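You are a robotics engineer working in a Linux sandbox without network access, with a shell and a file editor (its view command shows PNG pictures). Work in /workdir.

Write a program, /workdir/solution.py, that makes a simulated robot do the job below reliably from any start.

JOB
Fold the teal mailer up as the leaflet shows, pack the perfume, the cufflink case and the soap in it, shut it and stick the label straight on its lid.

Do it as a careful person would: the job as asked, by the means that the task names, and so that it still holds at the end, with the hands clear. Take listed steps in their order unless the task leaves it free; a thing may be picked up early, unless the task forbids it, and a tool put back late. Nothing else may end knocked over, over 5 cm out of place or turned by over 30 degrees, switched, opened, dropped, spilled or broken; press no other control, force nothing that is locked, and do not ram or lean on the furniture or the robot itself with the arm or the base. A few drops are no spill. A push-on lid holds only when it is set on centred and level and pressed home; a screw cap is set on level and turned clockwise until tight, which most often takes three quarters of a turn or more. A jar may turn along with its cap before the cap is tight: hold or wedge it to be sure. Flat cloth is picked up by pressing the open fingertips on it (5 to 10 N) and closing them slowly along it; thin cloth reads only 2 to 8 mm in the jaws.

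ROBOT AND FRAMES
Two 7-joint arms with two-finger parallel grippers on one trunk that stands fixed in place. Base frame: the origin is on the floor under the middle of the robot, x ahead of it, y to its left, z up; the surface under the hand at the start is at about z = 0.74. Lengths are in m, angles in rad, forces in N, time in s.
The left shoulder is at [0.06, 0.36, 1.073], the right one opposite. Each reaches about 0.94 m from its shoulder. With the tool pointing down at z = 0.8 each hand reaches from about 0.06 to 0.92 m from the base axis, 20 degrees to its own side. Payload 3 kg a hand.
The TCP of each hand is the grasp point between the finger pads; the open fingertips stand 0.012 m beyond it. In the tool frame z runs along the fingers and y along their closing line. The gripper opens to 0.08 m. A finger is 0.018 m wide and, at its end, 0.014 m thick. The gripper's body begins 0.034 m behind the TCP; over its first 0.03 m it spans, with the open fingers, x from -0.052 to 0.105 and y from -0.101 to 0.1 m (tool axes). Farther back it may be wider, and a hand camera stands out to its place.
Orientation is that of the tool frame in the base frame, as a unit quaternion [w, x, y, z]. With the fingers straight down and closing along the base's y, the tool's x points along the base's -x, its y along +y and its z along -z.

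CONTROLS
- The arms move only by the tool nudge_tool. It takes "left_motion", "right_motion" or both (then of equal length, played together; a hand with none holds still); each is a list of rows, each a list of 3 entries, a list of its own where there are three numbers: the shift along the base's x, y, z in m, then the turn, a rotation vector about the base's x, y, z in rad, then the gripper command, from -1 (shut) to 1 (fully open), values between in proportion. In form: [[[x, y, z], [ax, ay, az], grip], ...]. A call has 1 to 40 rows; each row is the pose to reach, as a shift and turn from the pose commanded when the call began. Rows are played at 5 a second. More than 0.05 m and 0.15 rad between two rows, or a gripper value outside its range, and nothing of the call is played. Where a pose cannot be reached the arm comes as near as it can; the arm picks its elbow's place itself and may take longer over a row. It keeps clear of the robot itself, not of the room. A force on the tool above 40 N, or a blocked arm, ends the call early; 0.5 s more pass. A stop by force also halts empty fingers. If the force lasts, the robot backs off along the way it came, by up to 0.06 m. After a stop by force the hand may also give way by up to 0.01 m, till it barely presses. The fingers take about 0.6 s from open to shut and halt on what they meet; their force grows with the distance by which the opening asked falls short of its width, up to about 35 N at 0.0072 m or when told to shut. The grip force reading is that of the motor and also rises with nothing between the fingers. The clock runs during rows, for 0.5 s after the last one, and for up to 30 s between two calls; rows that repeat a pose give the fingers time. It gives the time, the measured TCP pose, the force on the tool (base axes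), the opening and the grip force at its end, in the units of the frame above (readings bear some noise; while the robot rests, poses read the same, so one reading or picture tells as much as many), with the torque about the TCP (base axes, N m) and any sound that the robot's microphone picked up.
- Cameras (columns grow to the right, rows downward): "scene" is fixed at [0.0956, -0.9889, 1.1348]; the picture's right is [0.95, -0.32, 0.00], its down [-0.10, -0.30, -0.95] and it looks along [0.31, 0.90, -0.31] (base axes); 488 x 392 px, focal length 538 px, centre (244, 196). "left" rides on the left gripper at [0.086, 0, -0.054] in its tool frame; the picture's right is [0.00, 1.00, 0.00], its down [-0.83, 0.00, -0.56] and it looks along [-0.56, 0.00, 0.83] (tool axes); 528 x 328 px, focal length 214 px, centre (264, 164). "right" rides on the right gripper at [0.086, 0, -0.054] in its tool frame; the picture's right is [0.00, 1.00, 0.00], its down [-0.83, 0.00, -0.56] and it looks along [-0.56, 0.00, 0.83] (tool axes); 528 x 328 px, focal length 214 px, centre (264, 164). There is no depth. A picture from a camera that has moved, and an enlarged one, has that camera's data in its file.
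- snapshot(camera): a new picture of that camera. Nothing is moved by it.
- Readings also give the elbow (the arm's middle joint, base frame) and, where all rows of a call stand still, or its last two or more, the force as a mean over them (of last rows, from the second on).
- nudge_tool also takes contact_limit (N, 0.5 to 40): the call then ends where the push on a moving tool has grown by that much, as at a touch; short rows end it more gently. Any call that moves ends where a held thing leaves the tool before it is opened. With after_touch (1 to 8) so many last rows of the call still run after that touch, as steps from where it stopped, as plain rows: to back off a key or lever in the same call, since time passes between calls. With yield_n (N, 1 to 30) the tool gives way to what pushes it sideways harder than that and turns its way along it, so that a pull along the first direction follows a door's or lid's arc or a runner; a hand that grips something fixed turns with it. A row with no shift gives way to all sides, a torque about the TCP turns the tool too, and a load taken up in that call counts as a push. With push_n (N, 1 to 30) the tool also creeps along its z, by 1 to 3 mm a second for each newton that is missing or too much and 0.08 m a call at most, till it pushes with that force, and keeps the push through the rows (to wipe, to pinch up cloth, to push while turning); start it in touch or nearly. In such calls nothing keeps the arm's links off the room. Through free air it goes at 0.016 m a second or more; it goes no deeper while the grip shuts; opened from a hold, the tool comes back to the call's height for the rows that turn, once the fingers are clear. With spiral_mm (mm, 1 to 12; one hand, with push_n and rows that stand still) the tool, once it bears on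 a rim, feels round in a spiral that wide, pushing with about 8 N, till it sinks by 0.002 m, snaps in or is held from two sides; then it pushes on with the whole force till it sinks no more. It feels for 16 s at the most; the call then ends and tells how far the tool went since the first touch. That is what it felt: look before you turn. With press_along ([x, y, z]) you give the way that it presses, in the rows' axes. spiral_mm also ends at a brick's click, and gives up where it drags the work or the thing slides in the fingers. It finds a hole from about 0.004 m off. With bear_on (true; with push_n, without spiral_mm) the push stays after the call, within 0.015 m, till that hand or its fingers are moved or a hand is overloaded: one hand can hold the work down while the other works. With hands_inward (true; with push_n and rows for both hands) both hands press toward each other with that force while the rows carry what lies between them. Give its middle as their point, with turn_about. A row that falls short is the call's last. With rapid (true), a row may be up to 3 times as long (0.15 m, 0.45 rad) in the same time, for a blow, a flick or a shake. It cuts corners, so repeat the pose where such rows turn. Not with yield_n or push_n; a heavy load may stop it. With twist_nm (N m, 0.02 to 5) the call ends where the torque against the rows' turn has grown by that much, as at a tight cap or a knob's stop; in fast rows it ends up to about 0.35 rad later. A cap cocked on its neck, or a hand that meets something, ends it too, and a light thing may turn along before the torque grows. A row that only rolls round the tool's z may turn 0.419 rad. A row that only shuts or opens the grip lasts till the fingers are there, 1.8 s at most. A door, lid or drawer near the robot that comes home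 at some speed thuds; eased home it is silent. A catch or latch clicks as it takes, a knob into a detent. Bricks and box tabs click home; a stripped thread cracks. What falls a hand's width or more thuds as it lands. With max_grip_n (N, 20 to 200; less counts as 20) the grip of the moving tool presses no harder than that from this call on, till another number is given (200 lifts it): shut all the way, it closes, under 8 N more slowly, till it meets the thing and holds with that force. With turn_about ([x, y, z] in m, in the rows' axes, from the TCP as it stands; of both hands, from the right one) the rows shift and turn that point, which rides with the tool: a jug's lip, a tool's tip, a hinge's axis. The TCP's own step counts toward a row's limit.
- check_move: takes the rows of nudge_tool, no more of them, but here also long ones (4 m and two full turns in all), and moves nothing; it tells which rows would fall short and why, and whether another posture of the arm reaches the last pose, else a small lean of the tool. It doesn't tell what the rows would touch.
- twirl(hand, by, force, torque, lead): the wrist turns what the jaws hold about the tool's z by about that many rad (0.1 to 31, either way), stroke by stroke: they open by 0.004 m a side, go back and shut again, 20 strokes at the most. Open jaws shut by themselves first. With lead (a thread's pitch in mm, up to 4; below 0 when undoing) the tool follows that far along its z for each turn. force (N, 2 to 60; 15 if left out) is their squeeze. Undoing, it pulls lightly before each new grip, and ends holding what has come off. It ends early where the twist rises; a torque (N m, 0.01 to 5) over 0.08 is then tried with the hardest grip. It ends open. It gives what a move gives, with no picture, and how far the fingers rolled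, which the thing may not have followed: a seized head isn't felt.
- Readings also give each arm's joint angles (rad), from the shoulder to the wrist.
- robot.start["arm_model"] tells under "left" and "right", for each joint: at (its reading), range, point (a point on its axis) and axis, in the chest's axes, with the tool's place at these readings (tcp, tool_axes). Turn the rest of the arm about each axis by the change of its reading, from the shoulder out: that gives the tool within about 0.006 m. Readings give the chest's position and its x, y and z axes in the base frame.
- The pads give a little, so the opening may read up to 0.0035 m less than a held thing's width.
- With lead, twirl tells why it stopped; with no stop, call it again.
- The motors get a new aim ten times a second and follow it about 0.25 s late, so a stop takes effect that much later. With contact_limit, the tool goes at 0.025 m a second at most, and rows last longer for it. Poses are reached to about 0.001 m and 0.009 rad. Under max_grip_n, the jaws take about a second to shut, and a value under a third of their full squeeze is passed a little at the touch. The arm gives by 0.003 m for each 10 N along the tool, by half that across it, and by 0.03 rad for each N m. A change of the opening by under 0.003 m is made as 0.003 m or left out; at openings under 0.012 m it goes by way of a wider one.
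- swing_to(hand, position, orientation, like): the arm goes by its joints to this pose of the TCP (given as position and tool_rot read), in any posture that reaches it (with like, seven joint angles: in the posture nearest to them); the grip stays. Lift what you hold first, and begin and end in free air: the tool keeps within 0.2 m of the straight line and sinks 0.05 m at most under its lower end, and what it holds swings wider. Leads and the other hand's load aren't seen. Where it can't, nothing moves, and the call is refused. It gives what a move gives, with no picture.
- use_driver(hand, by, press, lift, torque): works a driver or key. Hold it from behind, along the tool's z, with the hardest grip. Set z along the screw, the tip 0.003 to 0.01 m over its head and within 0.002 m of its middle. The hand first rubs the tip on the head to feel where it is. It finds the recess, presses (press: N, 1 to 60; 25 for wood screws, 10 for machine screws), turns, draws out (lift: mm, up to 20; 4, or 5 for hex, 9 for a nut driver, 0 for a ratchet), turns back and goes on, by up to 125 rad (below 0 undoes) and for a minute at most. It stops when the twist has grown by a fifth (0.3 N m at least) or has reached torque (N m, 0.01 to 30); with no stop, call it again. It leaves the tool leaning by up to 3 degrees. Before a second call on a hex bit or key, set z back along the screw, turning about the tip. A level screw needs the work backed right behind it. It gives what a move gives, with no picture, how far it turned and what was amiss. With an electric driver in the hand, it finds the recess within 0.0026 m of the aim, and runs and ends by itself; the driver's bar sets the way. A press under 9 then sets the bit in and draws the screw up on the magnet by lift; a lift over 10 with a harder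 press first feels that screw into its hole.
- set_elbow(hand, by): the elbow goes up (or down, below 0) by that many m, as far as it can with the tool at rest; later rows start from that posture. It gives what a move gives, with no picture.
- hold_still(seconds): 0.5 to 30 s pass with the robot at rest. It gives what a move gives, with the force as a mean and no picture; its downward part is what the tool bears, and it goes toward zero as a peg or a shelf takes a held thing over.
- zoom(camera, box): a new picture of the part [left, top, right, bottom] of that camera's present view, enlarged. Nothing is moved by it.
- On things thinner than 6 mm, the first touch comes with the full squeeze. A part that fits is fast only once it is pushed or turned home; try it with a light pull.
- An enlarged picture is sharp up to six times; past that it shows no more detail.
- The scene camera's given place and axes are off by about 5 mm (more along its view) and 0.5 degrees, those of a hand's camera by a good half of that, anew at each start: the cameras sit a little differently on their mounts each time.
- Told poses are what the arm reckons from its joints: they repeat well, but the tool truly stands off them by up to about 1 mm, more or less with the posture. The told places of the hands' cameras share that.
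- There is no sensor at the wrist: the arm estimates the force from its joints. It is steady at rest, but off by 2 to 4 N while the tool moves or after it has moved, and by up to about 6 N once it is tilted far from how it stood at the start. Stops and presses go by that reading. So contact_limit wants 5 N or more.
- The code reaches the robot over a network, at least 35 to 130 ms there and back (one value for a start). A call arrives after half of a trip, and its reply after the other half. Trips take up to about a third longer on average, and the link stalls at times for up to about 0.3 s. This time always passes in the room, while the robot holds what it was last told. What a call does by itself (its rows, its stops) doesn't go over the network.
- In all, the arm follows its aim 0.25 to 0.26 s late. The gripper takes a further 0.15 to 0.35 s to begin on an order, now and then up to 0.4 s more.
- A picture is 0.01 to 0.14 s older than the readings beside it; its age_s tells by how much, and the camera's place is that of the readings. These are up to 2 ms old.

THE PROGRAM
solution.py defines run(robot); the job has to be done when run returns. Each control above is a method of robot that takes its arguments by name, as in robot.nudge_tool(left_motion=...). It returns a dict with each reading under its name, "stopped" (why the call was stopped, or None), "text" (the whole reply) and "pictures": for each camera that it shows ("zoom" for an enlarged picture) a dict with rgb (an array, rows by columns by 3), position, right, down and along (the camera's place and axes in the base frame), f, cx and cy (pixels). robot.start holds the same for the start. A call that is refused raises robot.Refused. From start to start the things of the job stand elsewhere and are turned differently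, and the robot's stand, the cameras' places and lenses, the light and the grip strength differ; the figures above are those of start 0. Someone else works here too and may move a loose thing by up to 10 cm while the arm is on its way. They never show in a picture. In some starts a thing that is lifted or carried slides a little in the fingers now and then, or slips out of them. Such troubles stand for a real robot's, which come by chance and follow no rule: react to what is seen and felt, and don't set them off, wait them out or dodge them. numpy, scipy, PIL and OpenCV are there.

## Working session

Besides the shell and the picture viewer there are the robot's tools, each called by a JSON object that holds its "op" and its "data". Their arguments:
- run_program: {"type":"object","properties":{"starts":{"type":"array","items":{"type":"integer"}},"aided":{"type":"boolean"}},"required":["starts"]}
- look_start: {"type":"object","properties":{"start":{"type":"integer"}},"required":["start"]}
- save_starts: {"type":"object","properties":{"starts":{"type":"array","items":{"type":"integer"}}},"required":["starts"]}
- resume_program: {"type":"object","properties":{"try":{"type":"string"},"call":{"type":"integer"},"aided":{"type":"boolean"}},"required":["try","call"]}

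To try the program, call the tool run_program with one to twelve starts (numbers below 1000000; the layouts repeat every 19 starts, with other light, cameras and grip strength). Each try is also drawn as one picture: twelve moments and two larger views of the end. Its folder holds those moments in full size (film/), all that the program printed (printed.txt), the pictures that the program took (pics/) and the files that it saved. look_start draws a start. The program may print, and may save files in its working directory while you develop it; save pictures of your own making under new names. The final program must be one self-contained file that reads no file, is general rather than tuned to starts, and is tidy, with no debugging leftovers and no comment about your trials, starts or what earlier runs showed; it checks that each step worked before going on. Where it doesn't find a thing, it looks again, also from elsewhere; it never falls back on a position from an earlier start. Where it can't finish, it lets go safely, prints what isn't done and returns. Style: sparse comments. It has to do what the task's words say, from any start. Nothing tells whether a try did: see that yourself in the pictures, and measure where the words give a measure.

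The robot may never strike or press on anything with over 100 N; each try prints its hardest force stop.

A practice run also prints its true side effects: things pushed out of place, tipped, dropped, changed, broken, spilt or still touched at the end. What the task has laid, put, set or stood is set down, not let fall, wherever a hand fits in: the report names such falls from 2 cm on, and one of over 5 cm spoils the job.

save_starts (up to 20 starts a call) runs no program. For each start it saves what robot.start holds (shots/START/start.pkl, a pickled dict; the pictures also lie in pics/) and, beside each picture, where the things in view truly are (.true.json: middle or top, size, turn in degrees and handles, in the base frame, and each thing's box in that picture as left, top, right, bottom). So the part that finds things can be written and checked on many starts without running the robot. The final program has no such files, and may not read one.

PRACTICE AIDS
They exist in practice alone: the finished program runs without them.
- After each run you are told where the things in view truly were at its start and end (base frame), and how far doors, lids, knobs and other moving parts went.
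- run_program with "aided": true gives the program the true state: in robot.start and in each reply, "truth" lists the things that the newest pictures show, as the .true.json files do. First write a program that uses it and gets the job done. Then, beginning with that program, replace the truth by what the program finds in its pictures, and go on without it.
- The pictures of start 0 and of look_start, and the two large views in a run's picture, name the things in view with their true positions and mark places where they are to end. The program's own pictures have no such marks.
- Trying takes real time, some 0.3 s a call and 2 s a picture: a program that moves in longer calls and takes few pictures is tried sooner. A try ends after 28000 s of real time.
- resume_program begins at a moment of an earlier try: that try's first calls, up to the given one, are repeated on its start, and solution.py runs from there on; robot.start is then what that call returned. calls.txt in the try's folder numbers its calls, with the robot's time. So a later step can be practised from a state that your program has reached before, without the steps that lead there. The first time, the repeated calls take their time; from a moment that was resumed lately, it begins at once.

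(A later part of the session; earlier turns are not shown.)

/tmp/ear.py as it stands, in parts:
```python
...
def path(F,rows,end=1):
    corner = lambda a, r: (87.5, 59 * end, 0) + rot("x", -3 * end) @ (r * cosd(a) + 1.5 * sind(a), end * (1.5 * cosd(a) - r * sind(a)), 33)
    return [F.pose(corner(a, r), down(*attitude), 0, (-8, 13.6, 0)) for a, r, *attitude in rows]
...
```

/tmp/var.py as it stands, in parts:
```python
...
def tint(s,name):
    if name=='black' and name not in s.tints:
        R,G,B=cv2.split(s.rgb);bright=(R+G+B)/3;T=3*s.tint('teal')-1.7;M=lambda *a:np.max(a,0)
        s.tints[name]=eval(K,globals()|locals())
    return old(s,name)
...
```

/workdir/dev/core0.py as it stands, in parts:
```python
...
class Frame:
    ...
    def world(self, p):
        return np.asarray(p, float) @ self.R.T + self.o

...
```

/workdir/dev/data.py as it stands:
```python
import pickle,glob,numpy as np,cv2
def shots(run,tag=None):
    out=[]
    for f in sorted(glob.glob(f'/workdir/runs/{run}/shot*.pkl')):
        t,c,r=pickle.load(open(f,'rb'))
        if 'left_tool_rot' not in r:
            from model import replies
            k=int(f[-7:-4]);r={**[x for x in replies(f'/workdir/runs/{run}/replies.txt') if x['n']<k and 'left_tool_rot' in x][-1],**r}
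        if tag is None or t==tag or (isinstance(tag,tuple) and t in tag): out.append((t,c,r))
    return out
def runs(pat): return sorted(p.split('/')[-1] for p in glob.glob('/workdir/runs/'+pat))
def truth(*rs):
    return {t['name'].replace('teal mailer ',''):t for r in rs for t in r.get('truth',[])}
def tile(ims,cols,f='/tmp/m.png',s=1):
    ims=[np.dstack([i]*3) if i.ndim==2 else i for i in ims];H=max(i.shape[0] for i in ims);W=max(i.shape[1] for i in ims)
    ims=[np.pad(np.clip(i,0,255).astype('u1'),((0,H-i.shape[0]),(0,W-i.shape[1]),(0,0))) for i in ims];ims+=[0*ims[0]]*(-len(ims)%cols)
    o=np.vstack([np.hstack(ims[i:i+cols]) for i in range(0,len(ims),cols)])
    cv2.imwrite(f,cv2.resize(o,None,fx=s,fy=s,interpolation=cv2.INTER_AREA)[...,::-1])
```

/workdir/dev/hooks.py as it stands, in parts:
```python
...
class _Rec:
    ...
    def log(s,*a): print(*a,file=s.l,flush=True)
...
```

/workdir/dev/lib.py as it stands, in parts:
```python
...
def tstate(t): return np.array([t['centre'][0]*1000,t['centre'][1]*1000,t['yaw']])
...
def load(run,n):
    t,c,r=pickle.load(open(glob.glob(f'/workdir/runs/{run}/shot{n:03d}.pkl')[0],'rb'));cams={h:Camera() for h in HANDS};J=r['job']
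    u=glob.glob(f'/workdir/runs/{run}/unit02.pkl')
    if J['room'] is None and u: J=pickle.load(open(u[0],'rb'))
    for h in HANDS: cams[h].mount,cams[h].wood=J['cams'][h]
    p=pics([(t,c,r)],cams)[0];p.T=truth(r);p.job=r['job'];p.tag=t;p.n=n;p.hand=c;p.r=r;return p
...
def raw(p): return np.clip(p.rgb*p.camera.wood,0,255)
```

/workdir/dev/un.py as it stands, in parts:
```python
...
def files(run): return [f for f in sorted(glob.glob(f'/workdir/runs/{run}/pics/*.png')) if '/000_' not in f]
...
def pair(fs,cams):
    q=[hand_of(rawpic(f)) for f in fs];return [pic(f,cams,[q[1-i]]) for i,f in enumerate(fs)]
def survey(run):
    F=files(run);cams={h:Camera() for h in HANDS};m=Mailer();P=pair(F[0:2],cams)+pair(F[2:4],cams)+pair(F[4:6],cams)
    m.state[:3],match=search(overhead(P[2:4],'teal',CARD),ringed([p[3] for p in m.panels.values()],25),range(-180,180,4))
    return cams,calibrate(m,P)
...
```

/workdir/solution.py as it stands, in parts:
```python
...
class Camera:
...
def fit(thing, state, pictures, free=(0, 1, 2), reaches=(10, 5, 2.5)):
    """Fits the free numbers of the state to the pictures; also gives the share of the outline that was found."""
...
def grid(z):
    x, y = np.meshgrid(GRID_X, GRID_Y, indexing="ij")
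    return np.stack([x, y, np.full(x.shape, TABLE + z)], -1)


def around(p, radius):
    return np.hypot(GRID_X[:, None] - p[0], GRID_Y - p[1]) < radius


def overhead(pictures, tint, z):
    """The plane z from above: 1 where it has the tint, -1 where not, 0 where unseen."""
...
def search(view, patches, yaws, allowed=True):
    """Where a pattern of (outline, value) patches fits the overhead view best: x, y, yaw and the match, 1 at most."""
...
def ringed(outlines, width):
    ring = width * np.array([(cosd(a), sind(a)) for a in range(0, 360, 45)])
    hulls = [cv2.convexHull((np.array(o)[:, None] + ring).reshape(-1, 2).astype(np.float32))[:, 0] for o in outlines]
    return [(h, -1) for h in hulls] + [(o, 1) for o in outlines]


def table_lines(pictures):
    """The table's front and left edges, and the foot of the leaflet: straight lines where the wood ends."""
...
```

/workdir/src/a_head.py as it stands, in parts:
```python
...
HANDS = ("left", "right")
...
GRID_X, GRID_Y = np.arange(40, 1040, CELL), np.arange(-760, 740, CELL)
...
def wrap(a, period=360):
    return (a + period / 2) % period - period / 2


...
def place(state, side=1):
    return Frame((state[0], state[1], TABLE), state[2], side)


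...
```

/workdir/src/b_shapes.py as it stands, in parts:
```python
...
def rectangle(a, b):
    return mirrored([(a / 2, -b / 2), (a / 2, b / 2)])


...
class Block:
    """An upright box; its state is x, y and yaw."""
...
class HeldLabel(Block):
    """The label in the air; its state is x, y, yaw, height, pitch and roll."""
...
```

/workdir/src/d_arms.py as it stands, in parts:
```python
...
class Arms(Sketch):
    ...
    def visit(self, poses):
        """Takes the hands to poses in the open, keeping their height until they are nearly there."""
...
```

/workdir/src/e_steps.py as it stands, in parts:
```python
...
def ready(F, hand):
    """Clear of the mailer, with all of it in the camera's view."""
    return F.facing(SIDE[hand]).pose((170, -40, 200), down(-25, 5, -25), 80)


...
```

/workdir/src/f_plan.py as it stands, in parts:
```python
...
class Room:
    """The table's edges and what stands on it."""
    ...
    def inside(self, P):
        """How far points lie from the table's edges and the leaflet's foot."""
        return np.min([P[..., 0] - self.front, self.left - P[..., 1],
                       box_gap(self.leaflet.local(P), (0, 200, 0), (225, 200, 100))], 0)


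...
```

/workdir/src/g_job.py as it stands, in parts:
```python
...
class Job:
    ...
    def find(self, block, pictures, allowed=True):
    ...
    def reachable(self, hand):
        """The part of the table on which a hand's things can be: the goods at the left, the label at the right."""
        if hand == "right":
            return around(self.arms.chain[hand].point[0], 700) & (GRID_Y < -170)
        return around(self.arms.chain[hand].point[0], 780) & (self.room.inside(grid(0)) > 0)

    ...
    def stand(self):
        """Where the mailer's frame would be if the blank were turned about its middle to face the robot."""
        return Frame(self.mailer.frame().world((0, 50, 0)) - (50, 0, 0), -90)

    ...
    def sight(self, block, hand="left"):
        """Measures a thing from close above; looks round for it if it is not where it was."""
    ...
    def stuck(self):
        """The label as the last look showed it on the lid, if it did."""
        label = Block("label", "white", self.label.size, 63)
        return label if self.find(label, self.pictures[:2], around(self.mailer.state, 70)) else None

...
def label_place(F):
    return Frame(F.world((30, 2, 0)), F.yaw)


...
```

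```bash
cd /workdir && sed -n '1,24p;362,378p' runs/083_start113/log.txt | cut -c1-200; echo; grep -h 'find label' runs/08[013]*/log.txt | awk '$3!~/^match/' | awk '{print $3,$4,$6}' | sort -t= -k2 | head -40; cat src/f_plan.py | sed -n 1,70p
```

```text
#### unit 1 survey call 0
1 2s survey+5   
4 5s survey+6   
7 8s survey+10   
  >find label 687,-184,-82 match=0.64 share=0.44 4.0,-7.6,4.5
  >find perfume 402,207,-18 match=0.84 share=0.99 -1.8,-0.7,-0.6
  >find cufflink case 524,200,-146 match=0.81 share=0.47 -1.4,0.9,0.0
  >find soap 570,321,-103 match=0.77 share=0.93 -0.9,0.2,0.7
  >survey 348,-145,-73 share=0.93 ov=0.00 cpu=1.1 err=-1.4,0.5,-0.0
  room 188.0 500.0 672,4,-84 cal=0.97 lines=0.62 -2.4,-2.4,-2.7,-0.0,0.3,0.0 -1.7,-2.6,0.7,-0.1,-0.3,-0.1
#### unit 2 plan call 9
  spots lift:350,-20(26) front:455,-5(1) back:395,-35(32) left:455,-10(22) right:480,135(42) finish:465,20(7) aside:500,-110(1) cpu=1.5
#### unit 3 clear_space call 9
10 13s skirt+7   feeder=364,-533,777,-86,0 
11 14s seen_from+6   
  >find perfume 403,207,-18 match=0.83 share=0.31 -0.7,-1.0,-0.9
13 16s pick+4   
14 17s skirt+7   
16 20s pick+8   
17 22s pick+9   
18 23s pick+12   perfume=403,207,778,-17,0 
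19 26s skirt+7   perfume=432,378,780,1,0 
20 28s set_down+2   perfume=433,378,752,1,0 
21 31s set_down+4   
395 788s shut_lid+24 lF=5,6,1  mailer=459,19,741,-88,0 perfume=461,57,754,1,0 case=482,-3,753,-88,0 LID=70 TF=104 
396 790s shut_lid+25   soap=434,-6,752,92,0 
397 792s shut_lid+26   
398 800s shut_lid+27   LID=90 TF=89 
399 803s shut_lid+28   
400 808s mailer_views+2   
403 810s mailer_views+4   
404 813s swing_to   
406 815s mailer_views+5   
407 817s mailer_views+4   
409 819s mailer_views+5   
  >look 457,19,-88 share=0.85 ov=0.77 cpu=0.6 err=-1.1,-0.0,0.2
#### unit 20 stick call 409
  >find label  match=0.14 share=0.85 
410 822s skirt+7   
411 823s seen_from+6   
  >find label 687,-184,-82 match=0.38 share=0.85 4.0,-7.6,4.5

700,-280,-92 match=0.34 -8.1,88.7,1.8
700,-278,-96 match=0.38 -8.1,-89.2,-2.1
710,-177,-87 match=0.38 26.5,-0.9,-0.6
687,-184,-82 match=0.38 4.0,-7.6,4.5
687,-184,-81 match=0.38 4.1,-7.8,4.8
687,-186,-83 match=0.38 4.2,-9.6,2.8
687,-186,-83 match=0.39 4.4,-9.6,2.6
710,-177,-87 match=0.49 26.5,-0.9,-0.6
699,-281,-92 match=0.54 -8.9,87.8,1.6
699,-281,-94 match=0.55 -9.4,88.4,-0.4
640,-406,-121 match=0.55 0.3,-0.6,-0.5
699,-281,-94 match=0.63 -9.4,88.4,-0.4
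687,-184,-81 match=0.63 4.1,-7.8,4.8
687,-183,-82 match=0.64 3.8,-7.5,4.4
687,-184,-82 match=0.64 4.0,-7.6,4.5
699,-281,-92 match=0.65 -8.9,87.8,1.6
634,-426,-89 match=0.66 -0.6,0.5,0.3
700,-278,-96 match=0.66 -8.1,-89.2,-2.1
700,-280,-92 match=0.66 -8.1,88.7,1.8
687,-186,-83 match=0.66 4.2,-9.6,2.8
687,-186,-83 match=0.66 4.4,-9.6,2.6
634,-426,-89 match=0.71 -0.5,0.6,0.3
437,-492,-56 match=0.73 -0.5,-2.2,-0.5
533,-35,-80 match=0.73 1.0,-0.5,0.7
533,-35,-80 match=0.73 1.0,-0.5,0.7
536,-274,-118 match=0.73 1.4,-1.5,0.2
664,-326,-98 match=0.74 -0.1,-2.1,-0.6
532,-401,-61 match=0.74 -2.1,-1.6,-0.6
399,-466,-124 match=0.74 -2.2,-0.4,0.2
348,-551,-94 match=0.75 -0.2,-2.0,-0.2
496,-36,-87 match=0.75 -1.0,-1.0,1.0
496,-36,-87 match=0.75 -1.0,-1.0,1.0
460,86,-87 match=0.75 0.3,0.0,-0.0
460,86,-87 match=0.75 0.3,0.0,-0.0
531,54,-87 match=0.75 0.7,0.3,0.5
531,54,-87 match=0.75 0.7,0.3,0.5
321,-537,-86 match=0.76 -2.3,-0.9,-0.3
349,-549,-94 match=0.76 0.5,-0.2,0.1
465,-16,-81 match=0.76 0.5,0.0,0.1
465,-16,-81 match=0.76 0.5,0.0,0.1


def crowding(gap, wanted):
    return np.maximum(wanted - gap, 0) ** 2


def filled(hulls):
    """Points all over convex bodies."""
    t = np.linspace(0, 0.5, 4)[:, None, None, None]
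    return np.vstack([(P * t + P[:, None] * (1 - t)).reshape(-1, 3) for P in hulls])


def hand_gap(q, blocks):
    return min((b.gap(filled(hand_hulls(q))).min() for b in blocks), default=np.inf)


def underside(P):
    """Thins points to the lowest one over each patch of table."""
    P = P[np.argsort(P[:, 2])]
    return P[np.unique(np.round(P[:, :2] / 14) @ (1000, 1), return_index=True)[1]]


def swept(steps):
    """The room that the hands need for (step, side) pairs, about a mailer at the origin that faces the robot."""
    sketch = Sketch({h: ready(place((0, 0, -90)), h) for h in HANDS})
    for step, side in steps:
        step(sketch, place((0, 0, -90), side))
    poses = sketch.poses[:1]
    for q in sketch.poses:
        if (q.gap(poses[-1]) > (10, 0.08)).any():
            poses.append(q)
    return underside(np.vstack([underside(filled(hand_hulls(q))) for q in poses]))


class Room:
    """The table's edges and what stands on it."""

    def __init__(self, front, left, foot, label):
        self.front, self.left, self.leaflet, self.label = front, left, place(foot), label

    def gap(self, P, blocks=()):
        """From points to the nearest of the robot's stand, the leaflet, the label's feeder and the given blocks."""
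        gaps = [box_gap(P, (0, 0, TABLE - 50), (145, 500, 52)),
                box_gap(self.leaflet.local(P) @ rot("x", -30), (0, 100, 150), (225, 100, 165)),
                box_gap(self.label.frame().local(P), (0, 29, 0), (60, 71, 70))]
        return np.min(gaps + [b.gap(P) for b in blocks], 0)

    def inside(self, P):
        """How far points lie from the table's edges and the leaflet's foot."""
        return np.min([P[..., 0] - self.front, self.left - P[..., 1],
                       box_gap(self.leaflet.local(P), (0, 200, 0), (225, 200, 100))], 0)


class Stage:
    """Where the mailer may lie for some steps: clear of everything, and where the arms have room in their joints."""

    def __init__(self, room, steps, body, nearest, farthest, ideal):
        self.room, self.nearest, self.farthest, self.ideal = room, nearest, farthest, ideal
        self.cloud = underside(np.vstack([swept(steps), body]))

    def cost(self, spots, turn=0):
        x, gap = spots[:, 0], self.room.gap(self.cloud @ rot("z", turn).T + np.pad(spots, ((0, 0), (0, 1)))[:, None]).min(1)
        return (crowding(gap, 25) + crowding(x - self.nearest, 25) + crowding(self.farthest - x, 25)
                + (((spots - self.ideal) / (14, 20)) ** 2).sum(1))

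    def choose(self, near):
        """The best spot, with a liking for staying near the last one."""
        best = np.array((450.0, 20.0))
        for step, n in ((25, 8), (5, 4)):
            spots = best + step * np.mgrid[-n:n + 1, -n:n + 1].reshape(2, -1).T
```

```bash
cd /workdir && cat > /tmp/s5.py <<'E'
from lib import *
from PIL import Image
ims=[]
for n in (3,415,418):
    p=load('083_start113',n);b=Block('label','white',(56,84,0),75)
    ims.append(np.hstack([raw(p),np.dstack([np.clip(p.tint('white')*160+60,0,255)]*3)]).astype('u1'))
Image.fromarray(np.vstack(ims)).save('/tmp/m.png')
E
ls runs/083_start113/shot00* runs/083_start113/shot41*; ./py /tmp/s5.py
```

```text
runs/083_start113/shot002.pkl
runs/083_start113/shot003.pkl
runs/083_start113/shot005.pkl
runs/083_start113/shot006.pkl
runs/083_start113/shot008.pkl
runs/083_start113/shot009.pkl
runs/083_start113/shot412.pkl
runs/083_start113/shot415.pkl
runs/083_start113/shot418.pkl
```

View /tmp/m.png

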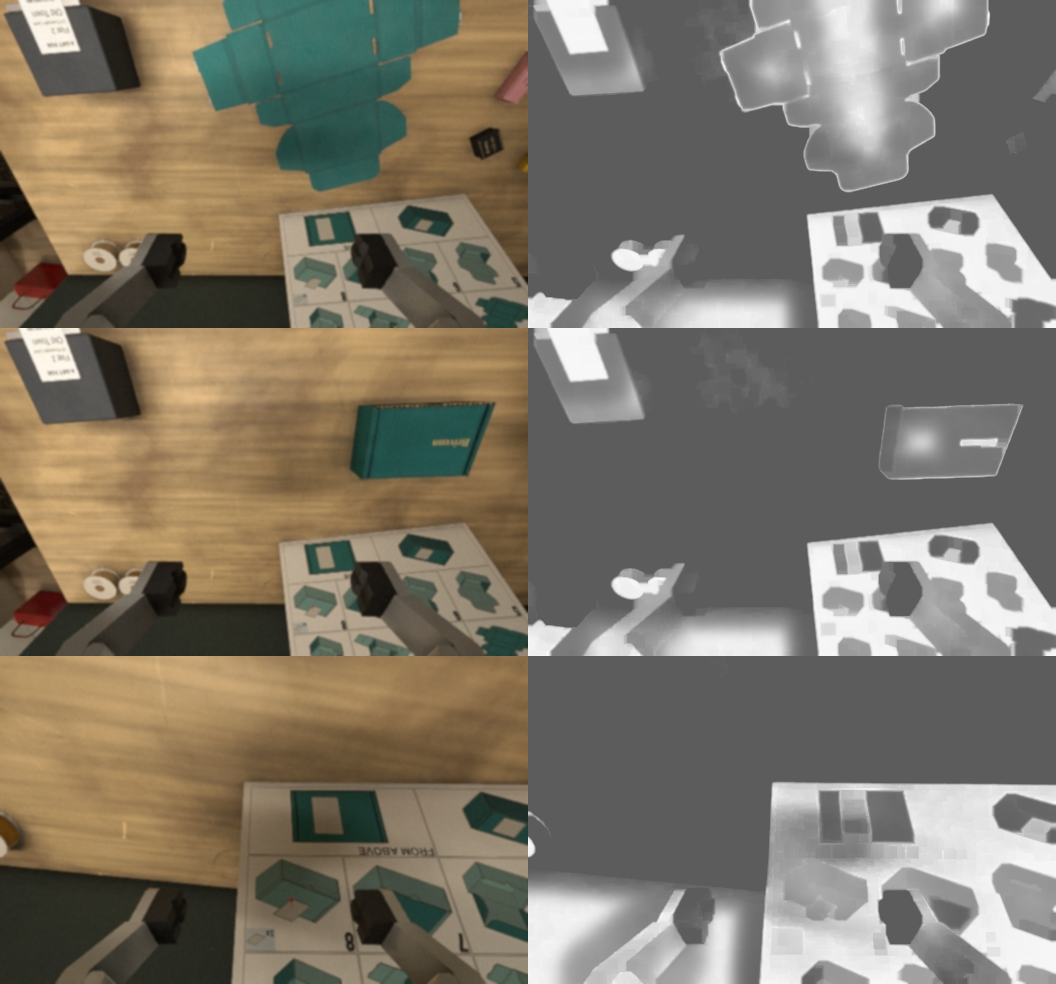

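```bash
cd /workdir && for d in runs/08[013]*; do l=$(grep -m1 -E 'find label [0-9]' $d/log.txt | awk '{print $3,$4,$5}'); t=$(grep -oE ' label=[0-9]+,-?[0-9]+,81[0-9],-?[0-9]+' $d/log.txt | head -1); n=$(grep -c 'find label [0-9]' $d/log.txt); echo "${d#runs/} $l |$t n=$n"; done; grep -n "def ready" -A12 src/e_steps.py; sed -n 70,140p src/f_plan.py
```

```text
080_start21 699,-281,-94 match=0.63 share=0.50 | label=516,18,817,-92 n=8
080_start23 535,-271,-117 match=0.83 share=0.21 | label=456,99,818,-88 n=4
080_start24 439,-492,-55 match=0.79 share=0.33 | label=496,-30,818,-87 n=4
080_start25 567,-399,-77 match=0.80 share=0.26 | label=523,19,817,-87 n=4
080_start26 381,-283,-57 match=0.81 share=0.29 | n=1
080_start28 532,-401,-61 match=0.74 share=0.31 | label=572,64,818,-87 n=4
080_start31 664,-325,-97 match=0.84 share=0.33 | n=1
080_start37 687,-186,-83 match=0.66 share=0.60 | label=462,-4,817,-87 n=8
081_start19 381,-506,-86 match=0.77 share=0.21 | label=467,-12,818,-81 n=4
081_start20 525,-479,-85 match=0.77 share=0.27 | label=524,35,818,-81 n=4
081_start22 634,-426,-89 match=0.66 share=0.31 | label=483,-7,819,-77 n=4
081_start27 562,-421,-89 match=0.78 share=0.33 | label=499,87,817,-81 n=4
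081_start29 640,-406,-121 match=0.55 share=0.38 | label=513,24,816,-81 n=4
081_start32 528,-253,-112 match=0.83 share=0.33 | label=498,70,818,-81 n=4
081_start33 607,-466,-65 match=0.83 share=0.34 | label=524,54,818,-68 n=4
081_start34 616,-403,-89 match=0.84 share=0.26 | label=482,-21,818,-80 n=4
081_start35 399,-466,-124 match=0.74 share=0.21 | label=515,-15,819,-83 n=4
081_start36 558,-414,-62 match=0.80 share=0.37 | label=474,94,817,-82 n=4
081_start49 444,-445,-89 match=0.77 share=0.31 | label=533,-30,817,-81 n=4
081_start50 664,-326,-98 match=0.74 share=0.33 | n=1
083_start112 560,-413,-62 match=0.85 share=0.47 | label=463,94,816,-86 n=4
083_start113 687,-184,-82 match=0.64 share=0.44 | label=461,-7,817,-87 n=11
083_start114 380,-507,-86 match=0.78 share=0.23 | label=433,-28,818,-87 n=4
083_start115 525,-480,-85 match=0.85 share=0.34 | label=496,34,817,-88 n=4
083_start116 700,-280,-92 match=0.66 share=0.59 | label=519,34,817,-87 n=8
083_start117 634,-426,-89 match=0.71 share=0.46 | label=464,-21,819,-86 n=4
083_start118 536,-274,-118 match=0.73 share=0.26 | label=457,92,817,-87 n=4
083_start119 437,-492,-56 match=0.73 share=0.31 | label=495,-27,818,-88 n=4
083_start120 567,-400,-77 match=0.81 share=0.33 | label=523,16,816,-87 n=4
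083_start121 383,-283,-56 match=0.81 share=0.24 | label=530,60,817,-87 n=4
083_start122 560,-421,-89 match=0.87 share=0.36 | label=477,88,817,-88 n=4
083_start123 535,-397,-60 match=0.78 share=0.36 | label=508,41,818,-85 n=4
8:def ready(F, hand):
9-    """Clear of the mailer, with all of it in the camera's view."""
10-    return F.facing(SIDE[hand]).pose((170, -40, 200), down(-25, 5, -25), 80)
11-
12-
13-def peek(F, hand, shut):
14-    """A second view: from the front for the walls that the first shows edge-on, or from low down for the lid."""
15-    if shut:
16-        return F.facing(SIDE[hand]).pose((160, -30, 115), down(-10, 35, -10), 80)
17-    return F.facing(SIDE[hand]).pose((85, -65, 205), down(-80), 80)
18-
19-
20-def landing(q, depth):
            spots = best + step * np.mgrid[-n:n + 1, -n:n + 1].reshape(2, -1).T
            best = spots[(self.cost(spots) + 0.1 * np.linalg.norm(spots - near[:2], axis=1)).argmin()]
        self.spot = np.r_[best, -90]
        if self.suits(near, 20):
            self.spot = np.r_[near[:2], -90]
        return self.spot

    def suits(self, state, leeway=90, straight=6):
        turn = wrap(state[2] + 90)
        return self.cost(state[None, :2], turn)[0] - self.cost(self.spot[None, :2])[0] + straight * turn ** 2 < leeway


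class Slide:
    """Strokes that take the blank to a spot, round whatever is in the way; places are those of its middle."""

    STEP, MIDDLE, FOLLOWS = np.array((12, 12, 7.5)), np.array((0, 50, 0)), np.array((0.9, 0.9, 0.72))

    def __init__(self, room, mailer, spot, blocks):
        self.room, self.mailer, self.blocks = room, mailer, blocks
        goal = self.middle(spot)
        self.first = goal - self.STEP * np.round((goal - (room.front + 45, -400, -270)) / self.STEP)
        self.nodes = self.first + self.STEP * np.moveaxis(np.mgrid[:28, :58, :48], 0, -1)
        free, toll = room.gap(grid(1), blocks), []
        rim = mailer.rim(np.r_[0, 0, 0, mailer.state[3:]])[0]
        rim = underside(rim[mailer.cut & (rim[:, 2] < TABLE + 80)]) - self.MIDDLE
        for nodes in np.moveaxis(self.nodes, 2, 0):
            P = nodes[:, :, None, :2] + (rim @ rot("z", nodes[0, 0, 2]).T)[:, :2]
            gap = ndimage.map_coordinates(free, np.moveaxis(P - (GRID_X[0], GRID_Y[0]), -1, 0) / CELL, order=0).min(-1)
            toll.append((crowding(gap, 25) + crowding(nodes[..., 0] - room.front, 75)) / 100)
        self.toll = np.stack(toll, -1)
        self.rest = np.where(np.abs(self.nodes - goal).max(-1) < 1, 0.0, 1e6)
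        lengths = np.linalg.norm(np.mgrid[-1:2, -1:2, -1:2].T * (1, 1, 2), axis=-1).T
        for _ in range(80):
            self.rest = np.minimum(self.rest, self.toll + ndimage.grey_erosion(self.rest, structure=-lengths, mode="nearest"))

    def middle(self, state):
        return np.r_[place(state).world(self.MIDDLE)[:2], wrap(state[2] + 90) - 90]

    def stroke(self, state):
        """The next stroke's two lines and spread, and where it should leave the blank."""
        now = self.middle(state)
        way = self.nodes - now
        near = (np.hypot(way[..., 0], way[..., 1]) < 170) & (np.abs(way[..., 2]) < (44 if self.mailer["back"] < 15 else 12))
        steps = np.abs(way[near] / self.STEP)
        along = (now + way[near] * np.linspace(0.1, 1, 10)[:, None, None] - self.first) / self.STEP
        toll = ndimage.map_coordinates(self.toll, np.moveaxis(along, -1, 0), order=1, mode="nearest").mean(0)
        order = np.argsort(self.rest[near] + 0.6 * np.linalg.norm(steps * (1, 1, 2), axis=1) + 0.8 * toll * steps.max(1))
        options = []
        for end in self.nodes[near][order[np.arange(16) ** 2]]:
            after = np.r_[place(end).world(-self.MIDDLE)[:2], end[2]]
            options.append((*max(self.holds(state, after), key=lambda hold: hold[0]), after))
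            if options[-1][0] > 8:
                break
        return max(options, key=lambda option: option[0])[1:]

    def holds(self, before, after):
        """Ways to press on the blank for a stroke, each with the room that it leaves."""
        flat = [(y, 105, skew) for y in (15, 50, 85, 115) for skew in (0, -20, 20)]
        for y, spread, skew in flat if self.mailer["back"] < 15 else [(-22, 192, wrap(before[2] + 90))]:
            ends = [place(s).world((0, y, 0))[:2] for s in (before, after)]
            way = np.r_[ends[1] - ends[0], wrap(after[2] - before[2])] / self.FOLLOWS
            a = np.r_[ends[0], -90 + skew * max(0, 1 - abs(way[2]) / 60) - way[2] / 2]
            room = 20
            for line, state in ((a, before), (a + way, after)):
                for h in HANDS:
                    tip = place(line, SIDE[h]).world((spread, 0, 0))
                    room = min(room, tip[0] - self.room.front - 8, self.mailer.depth(place(state).local(tip)) - 4,
                               self.room.gap(np.vstack(hand_hulls(shove_pose(h, line, spread))), self.blocks).min())
            yield room - 0.02 * (y + abs(skew)), a, a + way, spread
```

```bash
cd /workdir && cat > /tmp/l0.py <<'E'
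from un import *
import os
LT={}
for d in glob.glob('/workdir/shots/*'):
    for f in glob.glob(d+'/pics/*.true.json'):
        J=json.load(open(f));J=J if isinstance(J,list) else J.get('things',J)
        for t in J:
            if t['name']=='label': LT[int(d.split('/')[-1])%19]=tstate(t)
print(sorted(LT))
out={}
for d in sorted(glob.glob('/workdir/runs/08[0-3]*')):
    run=d.split('/')[-1];F=files(run)
    if len(F)<6: print('no',run);continue
    cams,sh=survey(run);P=pair(F[0:2],cams)+pair(F[2:4],cams);lines=table_lines(P)
    out[run]=({h:(c.mount,c.wood) for h,c in cams.items()},lines,LT.get(int(run.split('start')[1])%19))
pickle.dump(out,open('/tmp/sv.pkl','wb'));print(len(out),[r for r,v in out.items() if v[2] is None])
E
./py /tmp/l0.py
```

```text
[0, 1, 2, 3, 4, 5, 6, 7, 8, 9, 10, 11, 12, 13, 14, 15, 16, 17, 18]
no 080_start21
no 080_start23
no 080_start24
no 080_start25
no 080_start26
no 080_start28
no 080_start31
no 080_start37
no 081_start19
no 081_start20
no 081_start22
no 081_start27
no 081_start29
no 081_start32
no 081_start33
no 081_start34
no 081_start35
no 081_start36
no 081_start49
no 081_start50
24 []
```

```bash
cd /workdir && cat > dev/sv.py <<'E'
from un import *
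import os
LT={}
for d in glob.glob('/workdir/shots/*'):
    for f in glob.glob(d+'/pics/*.true.json'):
        J=json.load(open(f));J=J if isinstance(J,list) else J.get('things',J)
        for t in J: LT.setdefault(int(d.split('/')[-1])%19,{})[t['name']]=tstate(t) if 'yaw' in t and 'centre' in t else None
SV=pickle.load(open('/tmp/sv.pkl','rb'))
def surveys(pat='0[78]*'):
    for d in sorted(glob.glob('/workdir/runs/'+pat)):
        run=d.split('/')[-1];T=LT[int(run.split('start')[1])%19]
        if os.path.exists(d+'/unit02.pkl') and os.path.exists(d+'/shot003.pkl') and pickle.load(open(d+'/unit02.pkl','rb'))['n']<13:
            P=[load(run,int(f[-7:-4])) for f in sorted(glob.glob(d+'/shot0[01]*'))[:6]];yield run,P,pickle.load(open(d+'/unit02.pkl','rb'))['room'],T
        elif run in SV:
            C,lines,_=SV[run];cams={h:Camera() for h in HANDS};F=files(run)
            for h in HANDS: cams[h].mount,cams[h].wood=C[h]
            yield run,pair(F[0:2],cams)+pair(F[2:4],cams)+pair(F[4:6],cams),lines[:3],T
E
cat > /tmp/l1.py <<'E'
from sv import *
def white(p,mode):
    (R,G,B),bright=cv2.split(p.rgb),p.bright
    value=cv2.morphologyEx(np.minimum(2.5*(B-R),R),cv2.MORPH_CLOSE,np.ones((9,9),np.uint8))
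    value/=np.maximum(cv2.GaussianBlur(cv2.dilate(np.maximum(0.85*value,0.7*R),np.ones((41,41),np.uint8)),(0,0),8),.55*(mode>0))
    p.tints['white']=np.maximum(value,0.2 if mode<2 else np.clip(.55*R,.2,.5))
res={}
for run,P,lines,T in surveys():
    lab=Block('label','white',(56,84,0),75);room=Room(*lines,lab);t=T['label'];old=around((60,-360),700)&(GRID_Y<-170);new=old&(room.inside(grid(0))>40)
    for mode in (0,1,2):
        for p in P: white(p,mode)
        for pn,ps in (('w',[P[1]]),('wa',[P[1],P[3]])):
            v=overhead(ps,'white',75);pat=ringed([rectangle(56,84)],12)
            s,m=search(v,pat,range(-180,0,6),around(t,15))
            for an,a in (('old',old),('new',new)):
                f,fm=search(v,pat,range(-180,0,12),a&~around(t,70));res.setdefault((mode,pn,an),[]).append((m,fm,run,f))
for k,v in res.items():
    w=min(v,key=lambda x:x[0]-x[1]);print(k,len(v),f'true min {min(x[0] for x in v):.2f} false max {max(x[1] for x in v):.2f} worst margin {w[0]-w[1]:.2f}',w[2],w[3])
E
time ./py /tmp/l1.py
```

```text
(0, 'w', 'old') 59 true min 0.46 false max 0.67 worst margin -0.20 080_start37 [ 688. -184.  -84.]
(0, 'w', 'new') 59 true min 0.46 false max 0.48 worst margin 0.08 080_start37 [ 340. -172. -180.]
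(0, 'wa', 'old') 59 true min 0.46 false max 0.55 worst margin -0.03 080_start37 [ 696. -192.  -60.]
(0, 'wa', 'new') 59 true min 0.46 false max 0.48 worst margin 0.15 080_start37 [ 352. -184.  -84.]
(1, 'w', 'old') 59 true min 0.46 false max 0.67 worst margin -0.20 080_start37 [ 688. -184.  -84.]
(1, 'w', 'new') 59 true min 0.46 false max 0.48 worst margin 0.17 074_start18 [ 336. -172. -180.]
(1, 'wa', 'old') 59 true min 0.46 false max 0.55 worst margin -0.03 080_start37 [ 696. -192.  -60.]
(1, 'wa', 'new') 59 true min 0.46 false max 0.48 worst margin 0.19 074_start18 [ 348. -180.  -84.]
(2, 'w', 'old') 59 true min 0.46 false max 0.52 worst margin -0.04 080_start37 [ 688. -184.  -84.]
(2, 'w', 'new') 59 true min 0.46 false max 0.38 worst margin 0.17 074_start18 [ 336. -172. -180.]
(2, 'wa', 'old') 59 true min 0.46 false max 0.48 worst margin 0.05 080_start37 [ 700. -192.  -60.]
(2, 'wa', 'new') 59 true min 0.46 false max 0.37 worst margin 0.19 074_start18 [ 348. -180.  -84.]
real	0m30.779s
user	0m30.677s
sys	0m0.240s
```

```bash
cd /workdir && ./ed <<'E'
@@ c_see
                value /= cv2.GaussianBlur(cv2.dilate(np.maximum(0.85 * value, 0.7 * R), np.ones((41, 41), np.uint8)), (0, 0), 8)
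                value = np.maximum(value, 0.2)
=>
                level = cv2.GaussianBlur(cv2.dilate(np.maximum(0.85 * value, 0.7 * R), np.ones((41, 41), np.uint8)), (0, 0), 8)
                value = np.maximum(value / np.maximum(level, 0.55), np.clip(0.55 * R, 0.2, 0.5))
@@ g_job
        if hand == "right":
            return around(self.arms.chain[hand].point[0], 700) & (GRID_Y < -170)
        return around(self.arms.chain[hand].point[0], 780) & (self.room.inside(grid(0)) > 0)
=>
        shoulder, inside = self.arms.chain[hand].point[0], self.room.inside(grid(0))
        if hand == "right":
            return around(shoulder, 700) & (inside > 40) & (GRID_Y < -170)
        return around(shoulder, 780) & (inside > 0)
@@ g_job
            if match > 0.25 and self.find(self.label, wide[1:], self.reachable("right")):
                self.room = Room(*lines, self.label)
                if all([self.find(good, [wide[0], across[0]], self.reachable("left")) for good in self.goods]):
                    return
=>
            self.room = Room(*lines, self.label)
            if (match > 0.25 and self.find(self.label, wide[1:], self.reachable("right"))
                    and all(self.find(good, [wide[0], across[0]], self.reachable("left")) for good in self.goods)):
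                self.sight(self.label, "right")
                self.arms.visit({"right": ready(self.stand(), "right")})
                return
E
cat > /tmp/l2.py <<'E'
from sv import *
rows=[];held=[];stuck=[]
for d in sorted(glob.glob('/workdir/runs/08[013]*')):
    run=d.split('/')[-1];T=LT[int(run.split('start')[1])%19];fs=sorted(glob.glob(d+'/shot*.pkl'));lab=Block('label','white',(56,84,0),75)
    for f in fs[-28:]:
        t,c,r=pickle.load(open(f,'rb'));n=int(f[-7:-4])
        if t.startswith('seen_from') and c=='right':
            p=load(run,n);room=Room(*p.job['room'],lab);a=around((60,-360),700)&(GRID_Y<-170)&(room.inside(grid(0))>40)
            v=overhead([p],'white',75);s,m=search(v,ringed([rectangle(56,84)],12),range(-180,0,6),a)
            s,sh=max((fit(lab,s+(0,0,k),[p]) for k in (0,45,90,-45)),key=lambda f:f[1]);rows.append((run,n,round(m,2),round(sh,2),wrap(s-T['label'],180) if np.abs(s-T['label'])[:2].max()<20 else s))
        if t.startswith('straighten'):
            p=load(run,n);D=label_place(place(p.job['mailer']));h=HeldLabel(lab)
            s,sh=max((fit(h,np.r_[D.world((0,y,0))[:2],D.yaw+k,105,0,-26],[p],range(6),(12,6,4,2.5)) for y in(0,8) for k in(0,-10,10)),key=lambda f:f[1]);held.append((round(sh,2),run,n,s[3:]))
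    if '#### unit 20' in open(d+'/log.txt').read():
        P=[load(run,int(f[-7:-4])) for f in fs[-4:-2]];l=Block('label','white',(56,84,0),63);m=P[0].job['mailer']
        s,mt=search(overhead(P,'white',63),ringed([rectangle(56,84)],12),range(-180,0,6),around(m,70));s,sh=max((fit(l,s+(0,0,k),P) for k in (0,45,90,-45)),key=lambda f:f[1])
        stuck.append((round(mt,2),round(sh,2),wrap(s-tstate(load(run,int(fs[-1][-7:-4])).T['label']),180)))
for r in sorted(rows,key=lambda r:r[2])[:22]: print(*r)
E=np.array([r[4] for r in rows if r[2]>.55]);print('close err max',np.abs(E).max(0),len(E),'min share',min(r[3] for r in rows if r[2]>.55))
print('held',*sorted(held,key=lambda r:r[0])[:5],sep='\n')
print('stuck min',min(s[0] for s in stuck),min(s[1] for s in stuck),np.abs([s[2] for s in stuck]).max(0))
E
time ./py /tmp/l2.py; grep -hE '>find (perfume|cufflink|soap)' runs/08[013]*/log.txt | grep -oE 'match=[0-9.]+' | sort | uniq -c | head -30
```

```text
083_start113 441 0.07 0.45 [ 765.  -483.5 -105.9]
080_start21 424 0.08 0.07 [ 676.4 -286.   -90.5]
080_start37 416 0.08 0.35 [ 752.6 -480.8 -113.2]
080_start37 422 0.08 0.3 [ 748.1 -480.7 -111.4]
083_start113 412 0.08 0.0 [ 736. -472. -114.]
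083_start113 418 0.08 0.3 [ 748.6 -478.5 -112.5]
080_start21 418 0.09 0.16 [ 709.7 -299.2 -179.3]
083_start113 447 0.09 0.0 [ 744. -476. -114.]
083_start116 417 0.12 0.06 [ 671.2 -296.3   -3.6]
083_start116 411 0.13 0.07 [ 672.1 -289.6  -85.3]
080_start37 419 0.46 0.95 [-1.9 -2.5 -0.2]
083_start113 415 0.48 0.98 [-0.8 -1.7  0. ]
083_start113 444 0.48 0.93 [-0.6 -1.6  0.2]
080_start21 421 0.58 0.88 [ 1.  -2.8 -0.1]
083_start116 414 0.6 0.92 [ 2.1 -0.6  0.2]
083_start113 450 0.65 0.89 [-1.8 -0.9 -0.2]
080_start21 427 0.66 0.9 [ 0.3 -2.1  0. ]
080_start37 425 0.66 0.89 [-2.6 -1.8 -0.4]
083_start116 420 0.67 0.9 [ 0.8 -0.3  0.3]
081_start34 383 0.75 1.0 [-2.   0.5  0.4]
081_start20 403 0.76 0.79 [ 0.7 -0.3  0.1]
083_start115 427 0.76 1.0 [ 1.8 -1.   0.1]
close err max [2.6 2.8 0.5] 35 min share 0.79
held
(np.float64(0.0), '083_start113', 426, array([105.,   0., -26.]))
(np.float64(0.94), '080_start21', 442, array([104.9,  -2.8, -26.2]))
(np.float64(0.95), '080_start21', 438, array([102.9,  -4. , -24.9]))
(np.float64(0.95), '081_start36', 435, array([100.6,  -6.6, -27.2]))
(np.float64(0.95), '083_start116', 432, array([104. ,   0.2, -26.1]))
stuck min 0.73 0.91 [2.1 1.9 1.3]
      1 match=0.19
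      1 match=0.24
      1 match=0.28
      1 match=0.35
      1 match=0.47
      1 match=0.61
      2 match=0.62
      3 match=0.63
      2 match=0.64
      3 match=0.65
      3 match=0.66
      2 match=0.67
      5 match=0.68
      2 match=0.69
      9 match=0.70
      7 match=0.71
      9 match=0.72
     10 match=0.73
     13 match=0.74
     15 match=0.75
     20 match=0.76
     18 match=0.77
     22 match=0.78
     25 match=0.79
     34 match=0.80
     21 match=0.81
     30 match=0.82
     34 match=0.83
     38 match=0.84
     30 match=0.85
real	0m17.617s
user	0m17.488s
sys	0m0.252s
```

```bash
cd /workdir && ./ed <<'E'
@@ g_job
                self.sight(self.label, "right")
                self.arms.visit({"right": ready(self.stand(), "right")})
                return
=>
                with suppress(Stopped):
                    self.sight(self.label, "right")
                return
E
cat > dev/scan.py <<'E'
import re,glob,sys,collections,numpy as np
for f in sorted(glob.glob(f'/workdir/runs/{sys.argv[1]}/log.txt')):
    L=open(f).read().split('\n');o=[];u=0;last={}
    for l in L:
        if l.startswith('####'): u=int(l.split()[2])
        m=re.search(r'>look .*share=(\S+) ov=(\S+).* err=(\S+)(.*)',l)
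        if m:
            e=np.array(m[3].split(','),float);bad=[x for x in m[4].split() if abs(np.subtract(*map(float,x.split(':')[1].split('/'))))>18 and x[:2] not in('TF',)]
            if np.abs(e[:2]).max()>3.2 or abs(e[2])>1.6 or float(m[1])<.58 or float(m[2])<.45 or bad: o.append(f'u{u} look s{m[1]} o{m[2]} e{m[3]} '+' '.join(bad))
        m=re.search(r'>find (perfume|cufflink case|soap) (\S*) match=(\S+) share=\S+ (\S+)',l)
        if m and (float(m[3])<.55 or np.abs(np.array(m[4].split(','),float)).max()>4): o.append(f'u{u} find {m[1][:4]} m{m[3]} e{m[4]}')
        if l.startswith('  !!'): o.append(f'u{u} '+l[5:60])
        for F in re.findall(r'[lr]F=(\S+)',l):
            if np.linalg.norm(np.array(F.split(','),float))>37: o.append(f'u{u} F={F} '+l.split()[2])
        if re.match(r'\d+ \d+s ',l):
            w=l.split()[2]
            for n,v in re.findall(r' (mailer|perfume|case|soap|feeder|leaflet)=(\S+)',l):
                v=np.array(v.split(','),float)
                if n in last and np.linalg.norm((v-last[n])[:2])>(15 if n not in('feeder','leaflet') else 5) and not w.startswith(('shove','pinch_wall','stow','set_down')) and v[2]<770+9*(n=='feeder')+200*(n=='leaflet') and last[n][2]<770+9*(n=='feeder')+200*(n=='leaflet') and u<15+99*(n in('mailer','feeder','leaflet')): o.append(f'u{u} {n} moved {np.linalg.norm((v-last[n])[:2]):.0f} in {w}')
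                last[n]=v
    print(f.split('/')[-2],'|',' ; '.join(o))
E
python3 dev/scan.py '08[13]*' | cut -c1-700
```

```text
081_start19 | u7 look s0.90 o0.90 e0.5,0.4,0.3 BW:80/145 ; u9 Stopped stopped in row 9 (left hand): the force on the  ; u10 look s0.83 o0.88 e1.3,0.7,-0.5 LWT:34/78 LIW:56/101 ; u11 look s0.88 o0.91 e0.5,0.8,-0.0 RFE:73/93 ; u13 look s0.80 o0.89 e-0.6,1.6,-0.5 RIW:36/101 ; u19 mailer moved 33 in _bad_shut+18 ; u19 mailer moved 16 in _bad_shut+21
081_start20 | u7 look s0.88 o0.90 e1.7,1.2,0.4 BW:80/143 ; u10 look s0.83 o0.87 e2.4,-0.1,0.4 LIW:-7/100 ; u13 look s0.73 o0.87 e1.5,1.9,0.2 RIW:36/101 ; u19 look s0.71 o0.74 e2.5,1.3,0.2 RLW:68/93 ; u19 look s0.83 o0.82 e2.3,1.2,0.2 RLW:73/93
081_start22 | u7 look s0.89 o0.89 e-0.6,0.9,-0.1 BW:80/144 ; u10 look s0.82 o0.86 e0.0,1.2,0.1 LWT:49/83 LIW:17/96 ; u11 look s0.89 o0.91 e-0.7,1.3,0.3 RFE:73/93 ; u13 look s0.80 o0.85 e-1.1,1.8,-0.6 RIW:38/100 ; u14 perfume moved 77 in skirt+7 ; u14 Stopped something is not where it was ; u19 mailer moved 17 in _bad_shut+18 ; u19 look s0.74 o0.76 e0.1,2.0,0.5 RLW:52/92 ; u19 look s0.90 o0.82 e-0.7,1.8,0.2 RLW:72/92
081_start27 | u7 look s0.89 o0.87 e0.7,0.5,0.5 BW:81/145 ; u10 look s0.76 o0.85 e1.4,-0.2,0.0 LFE:70/90 ; u13 look s0.77 o0.85 e0.3,1.1,-0.5 RIW:43/100 ; u19 look s0.62 o0.60 e1.5,-0.3,0.6 LLW:-29/91 ; u19 look s0.71 o0.69 e0.5,-0.6,0.4 LLW:-38/91 ; u20 look s0.69 o0.46 e0.8,-0.3,0.5 LLW:-38/91
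081_start29 | u7 look s0.91 o0.90 e1.0,-0.5,0.5 BW:80/144 ; u13 look s0.79 o0.86 e1.1,-0.1,-0.6 RIW:37/100 ; u14 perfume moved 66 in skirt+7 ; u14 Stopped something is not where it was ; u19 look s0.70 o0.73 e1.9,-0.1,0.8 RLW:32/91 ; u19 look s0.83 o0.80 e1.1,-1.4,-0.3 RLW:67/91
081_start32 | u3 Stopped stopped in row 19 (left hand): the held thing l ; u3 find soap m0.19 e-40.4,-30.5,51.8 ; u7 look s0.92 o0.90 e0.4,0.9,0.4 BW:82/145 ; u10 look s0.83 o0.88 e0.9,0.4,-0.3 LIW:38/100 ; u11 look s0.87 o0.90 e-0.7,0.5,0.0 RFE:73/92 ; u13 look s0.76 o0.87 e-0.4,1.5,0.3 RIW:46/101 ; u16 Stopped something is not where it was ; u16 Stopped stopped in row 7 (left hand): the held thing le ; u16 Stopped stopped in row 6 (left hand): the force on the 
081_start33 | u7 look s0.86 o0.90 e0.1,0.4,-0.1 BW:81/145 ; u11 look s0.89 o0.91 e-0.3,0.6,-0.1 RFE:74/93 ; u13 look s0.78 o0.88 e-0.3,1.0,-0.7 RWT:34/78 RIW:35/101 ; u14 Stopped stopped in row 10 (left hand): the held thing l ; u14 Stopped stopped in row 5 (left hand): the force on the  ; u14 find perf m0.24 e-48.7,70.0,-0.4 ; u19 mailer moved 15 in _bad_shut+27 ; u19 Stopped stopped in row 17 (right hand): the force on th
081_start34 | u7 look s0.87 o0.90 e-1.2,-0.4,0.2 BW:81/145 ; u10 look s0.81 o0.87 e-0.9,-0.8,0.1 LIW:41/100 ; u13 look s0.80 o0.86 e-1.8,0.4,-0.2 RIW:46/100 ; u19 look s0.63 o0.58 e-0.9,-0.4,-0.3 LLW:-33/91 ; u19 look s0.69 o0.71 e-0.9,-0.2,0.5 LLW:-38/91 ; u20 look s0.63 o0.50 e-1.4,-0.0,-0.6 LLW:-38/91
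081_start35 | u3 Stopped stopped in row 1 (left hand): the held thing le ; u3 Stopped stopped in row 5 (left hand): the force on the  ; u3 Stopped stopped in row 2 (left hand): the held thing le ; u3 Stopped stopped in row 5 (left hand): the force on the  ; u7 look s0.87 o0.89 e-0.6,0.8,0.2 BW:81/144 ; u10 look s0.81 o0.87 e-0.1,0.6,-0.1 LWT:49/78 LIW:18/101 ; u13 look s0.81 o0.86 e-0.8,1.6,0.0 RIW:45/101
081_start36 | u7 look s0.87 o0.91 e0.8,-0.2,0.3 BW:81/145 ; u10 look s0.84 o0.89 e0.3,-0.5,0.1 LIW:5/101 ; u13 look s0.81 o0.89 e-0.0,-0.1,-0.5 RWT:34/79 RIW:35/100
081_start49 | u7 look s0.90 o0.90 e0.6,-0.0,0.3 BW:81/144 ; u13 look s0.77 o0.85 e0.3,1.0,0.0 RWT:49/78 RIW:-8/101
081_start50 | u3 Stopped stopped in row 12 (left hand): the held thing l ; u3 find perf m0.47 e9.0,4.3,14.2 ; u3 find perf m0.80 e16.9,-0.2,2.4 ; u3 Stopped something is not where it was ; u3 find perf m0.78 e15.9,-1.2,1.2 ; u3 Stopped something is not where it was ; u3 find perf m0.77 e16.4,-1.6,1.1 ; u3 Stopped something is not where it was ; u3 find perf m0.77 e14.7,-5.6,-1.5 ; u3 Stopped something is not where it was ; u3 Trouble the perfume is in the way
083_start112 | u7 look s0.88 o0.91 e2.0,0.5,0.3 BW:80/144 ; u10 look s0.81 o0.82 e2.5,-0.0,0.0 LWT:49/79 LIW:-40/101 ; u11 look s0.89 o0.92 e1.9,1.3,0.4 RFE:73/92 ; u13 look s0.77 o0.89 e1.2,0.6,0.2 RIW:38/100
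083_start113 | u3 Stopped the cufflink case is not where it was ; u3 find cuff m0.71 e1.4,-4.1,0.3 ; u7 look s0.88 o0.86 e-1.0,-0.5,0.3 BW:81/145 ; u13 look s0.85 o0.84 e-1.7,1.2,-0.7 RIW:38/99 ; u20 Stopped the label is not between the fingers
083_start114 | u7 look s0.92 o0.89 e-0.8,0.0,0.3 BW:81/145 ; u10 look s0.85 o0.86 e-1.2,-0.5,-0.4 LIW:-16/100 ; u11 look s0.90 o0.92 e-1.9,0.1,0.3 RBE:72/91 ; u13 look s0.82 o0.87 e-2.1,1.1,0.0 RIW:38/101 ; u16 Stopped the soap is not where it was
083_start115 | u6 Stopped stopped in row 6 (left hand): the force on the  ; u7 look s0.90 o0.91 e1.5,0.0,0.5 BW:81/144 ; u13 look s0.83 o0.87 e1.0,0.7,-0.6 RIW:37/100 ; u14 Stopped stopped in row 5 (right hand): the force on the
083_start116 | u7 look s0.88 o0.91 e1.2,1.0,-0.2 BW:81/144 ; u11 look s0.91 o0.91 e1.1,0.9,0.1 RFE:72/92 ; u13 look s0.82 o0.89 e0.5,1.5,-0.3 RIW:36/101
083_start117 | u3 Cramped out of reach ; u7 look s0.85 o0.90 e-0.7,1.1,0.0 BW:81/145 ; u13 look s0.81 o0.85 e-1.0,1.8,-0.2 RIW:44/100
083_start118 | u7 look s0.91 o0.91 e1.2,-0.9,-0.5 BW:81/145 ; u10 look s0.88 o0.89 e1.3,-1.4,0.3 LWT:34/79 LIW:67/100 ; u13 look s0.81 o0.86 e0.7,0.3,0.1 RIW:46/101
083_start119 | u7 look s0.89 o0.87 e0.5,-1.2,0.3 BW:81/145 ; u10 look s0.82 o0.84 e0.5,-1.4,0.2 LWT:34/78 ; u13 look s0.79 o0.85 e-1.0,-0.3,-0.5 RIW:37/101 ; u16 Stopped stopped in row 1 (left hand): the held thing le
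083_start120 | u7 look s0.86 o0.90 e0.4,-1.0,0.3 BW:81/144 ; u13 look s0.81 o0.87 e0.5,0.1,-0.5 RIW:47/101
083_start121 | u7 look s0.91 o0.90 e1.0,0.1,0.3 BW:80/144 ; u13 look s0.80 o0.88 e0.4,1.6,0.0 RWT:49/78 RIW:25/101 ; u15 Stopped stopped in row 7 (left hand): the held thing le ; u15 find cuff m0.28 e-69.4,75.1,0.4 ; u15 Stopped stopped in row 6 (left hand): the force on the 
083_start122 | u7 look s0.89 o0.91 e-0.8,-0.2,-0.6 BW:81/145 ; u13 look s0.81 o0.87 e-0.9,0.0,0.1 RIW:44/101 ; u20 look s0.73 o0.58 e-0.2,-1.0,-0.4 RLW:115/91
083_start123 | u7 look s0.91 o0.90 e-0.6,1.4,0.6 BW:80/144 ; u10 look s0.79 o0.87 e-0.3,1.8,-0.3 LWT:34/78 LIW:34/101 ; u11 look s0.90 o0.91 e-0.0,1.9,0.2 RFE:73/96 ; u13 look s0.72 o0.86 e-0.3,2.5,-0.1 RIW:43/101
```

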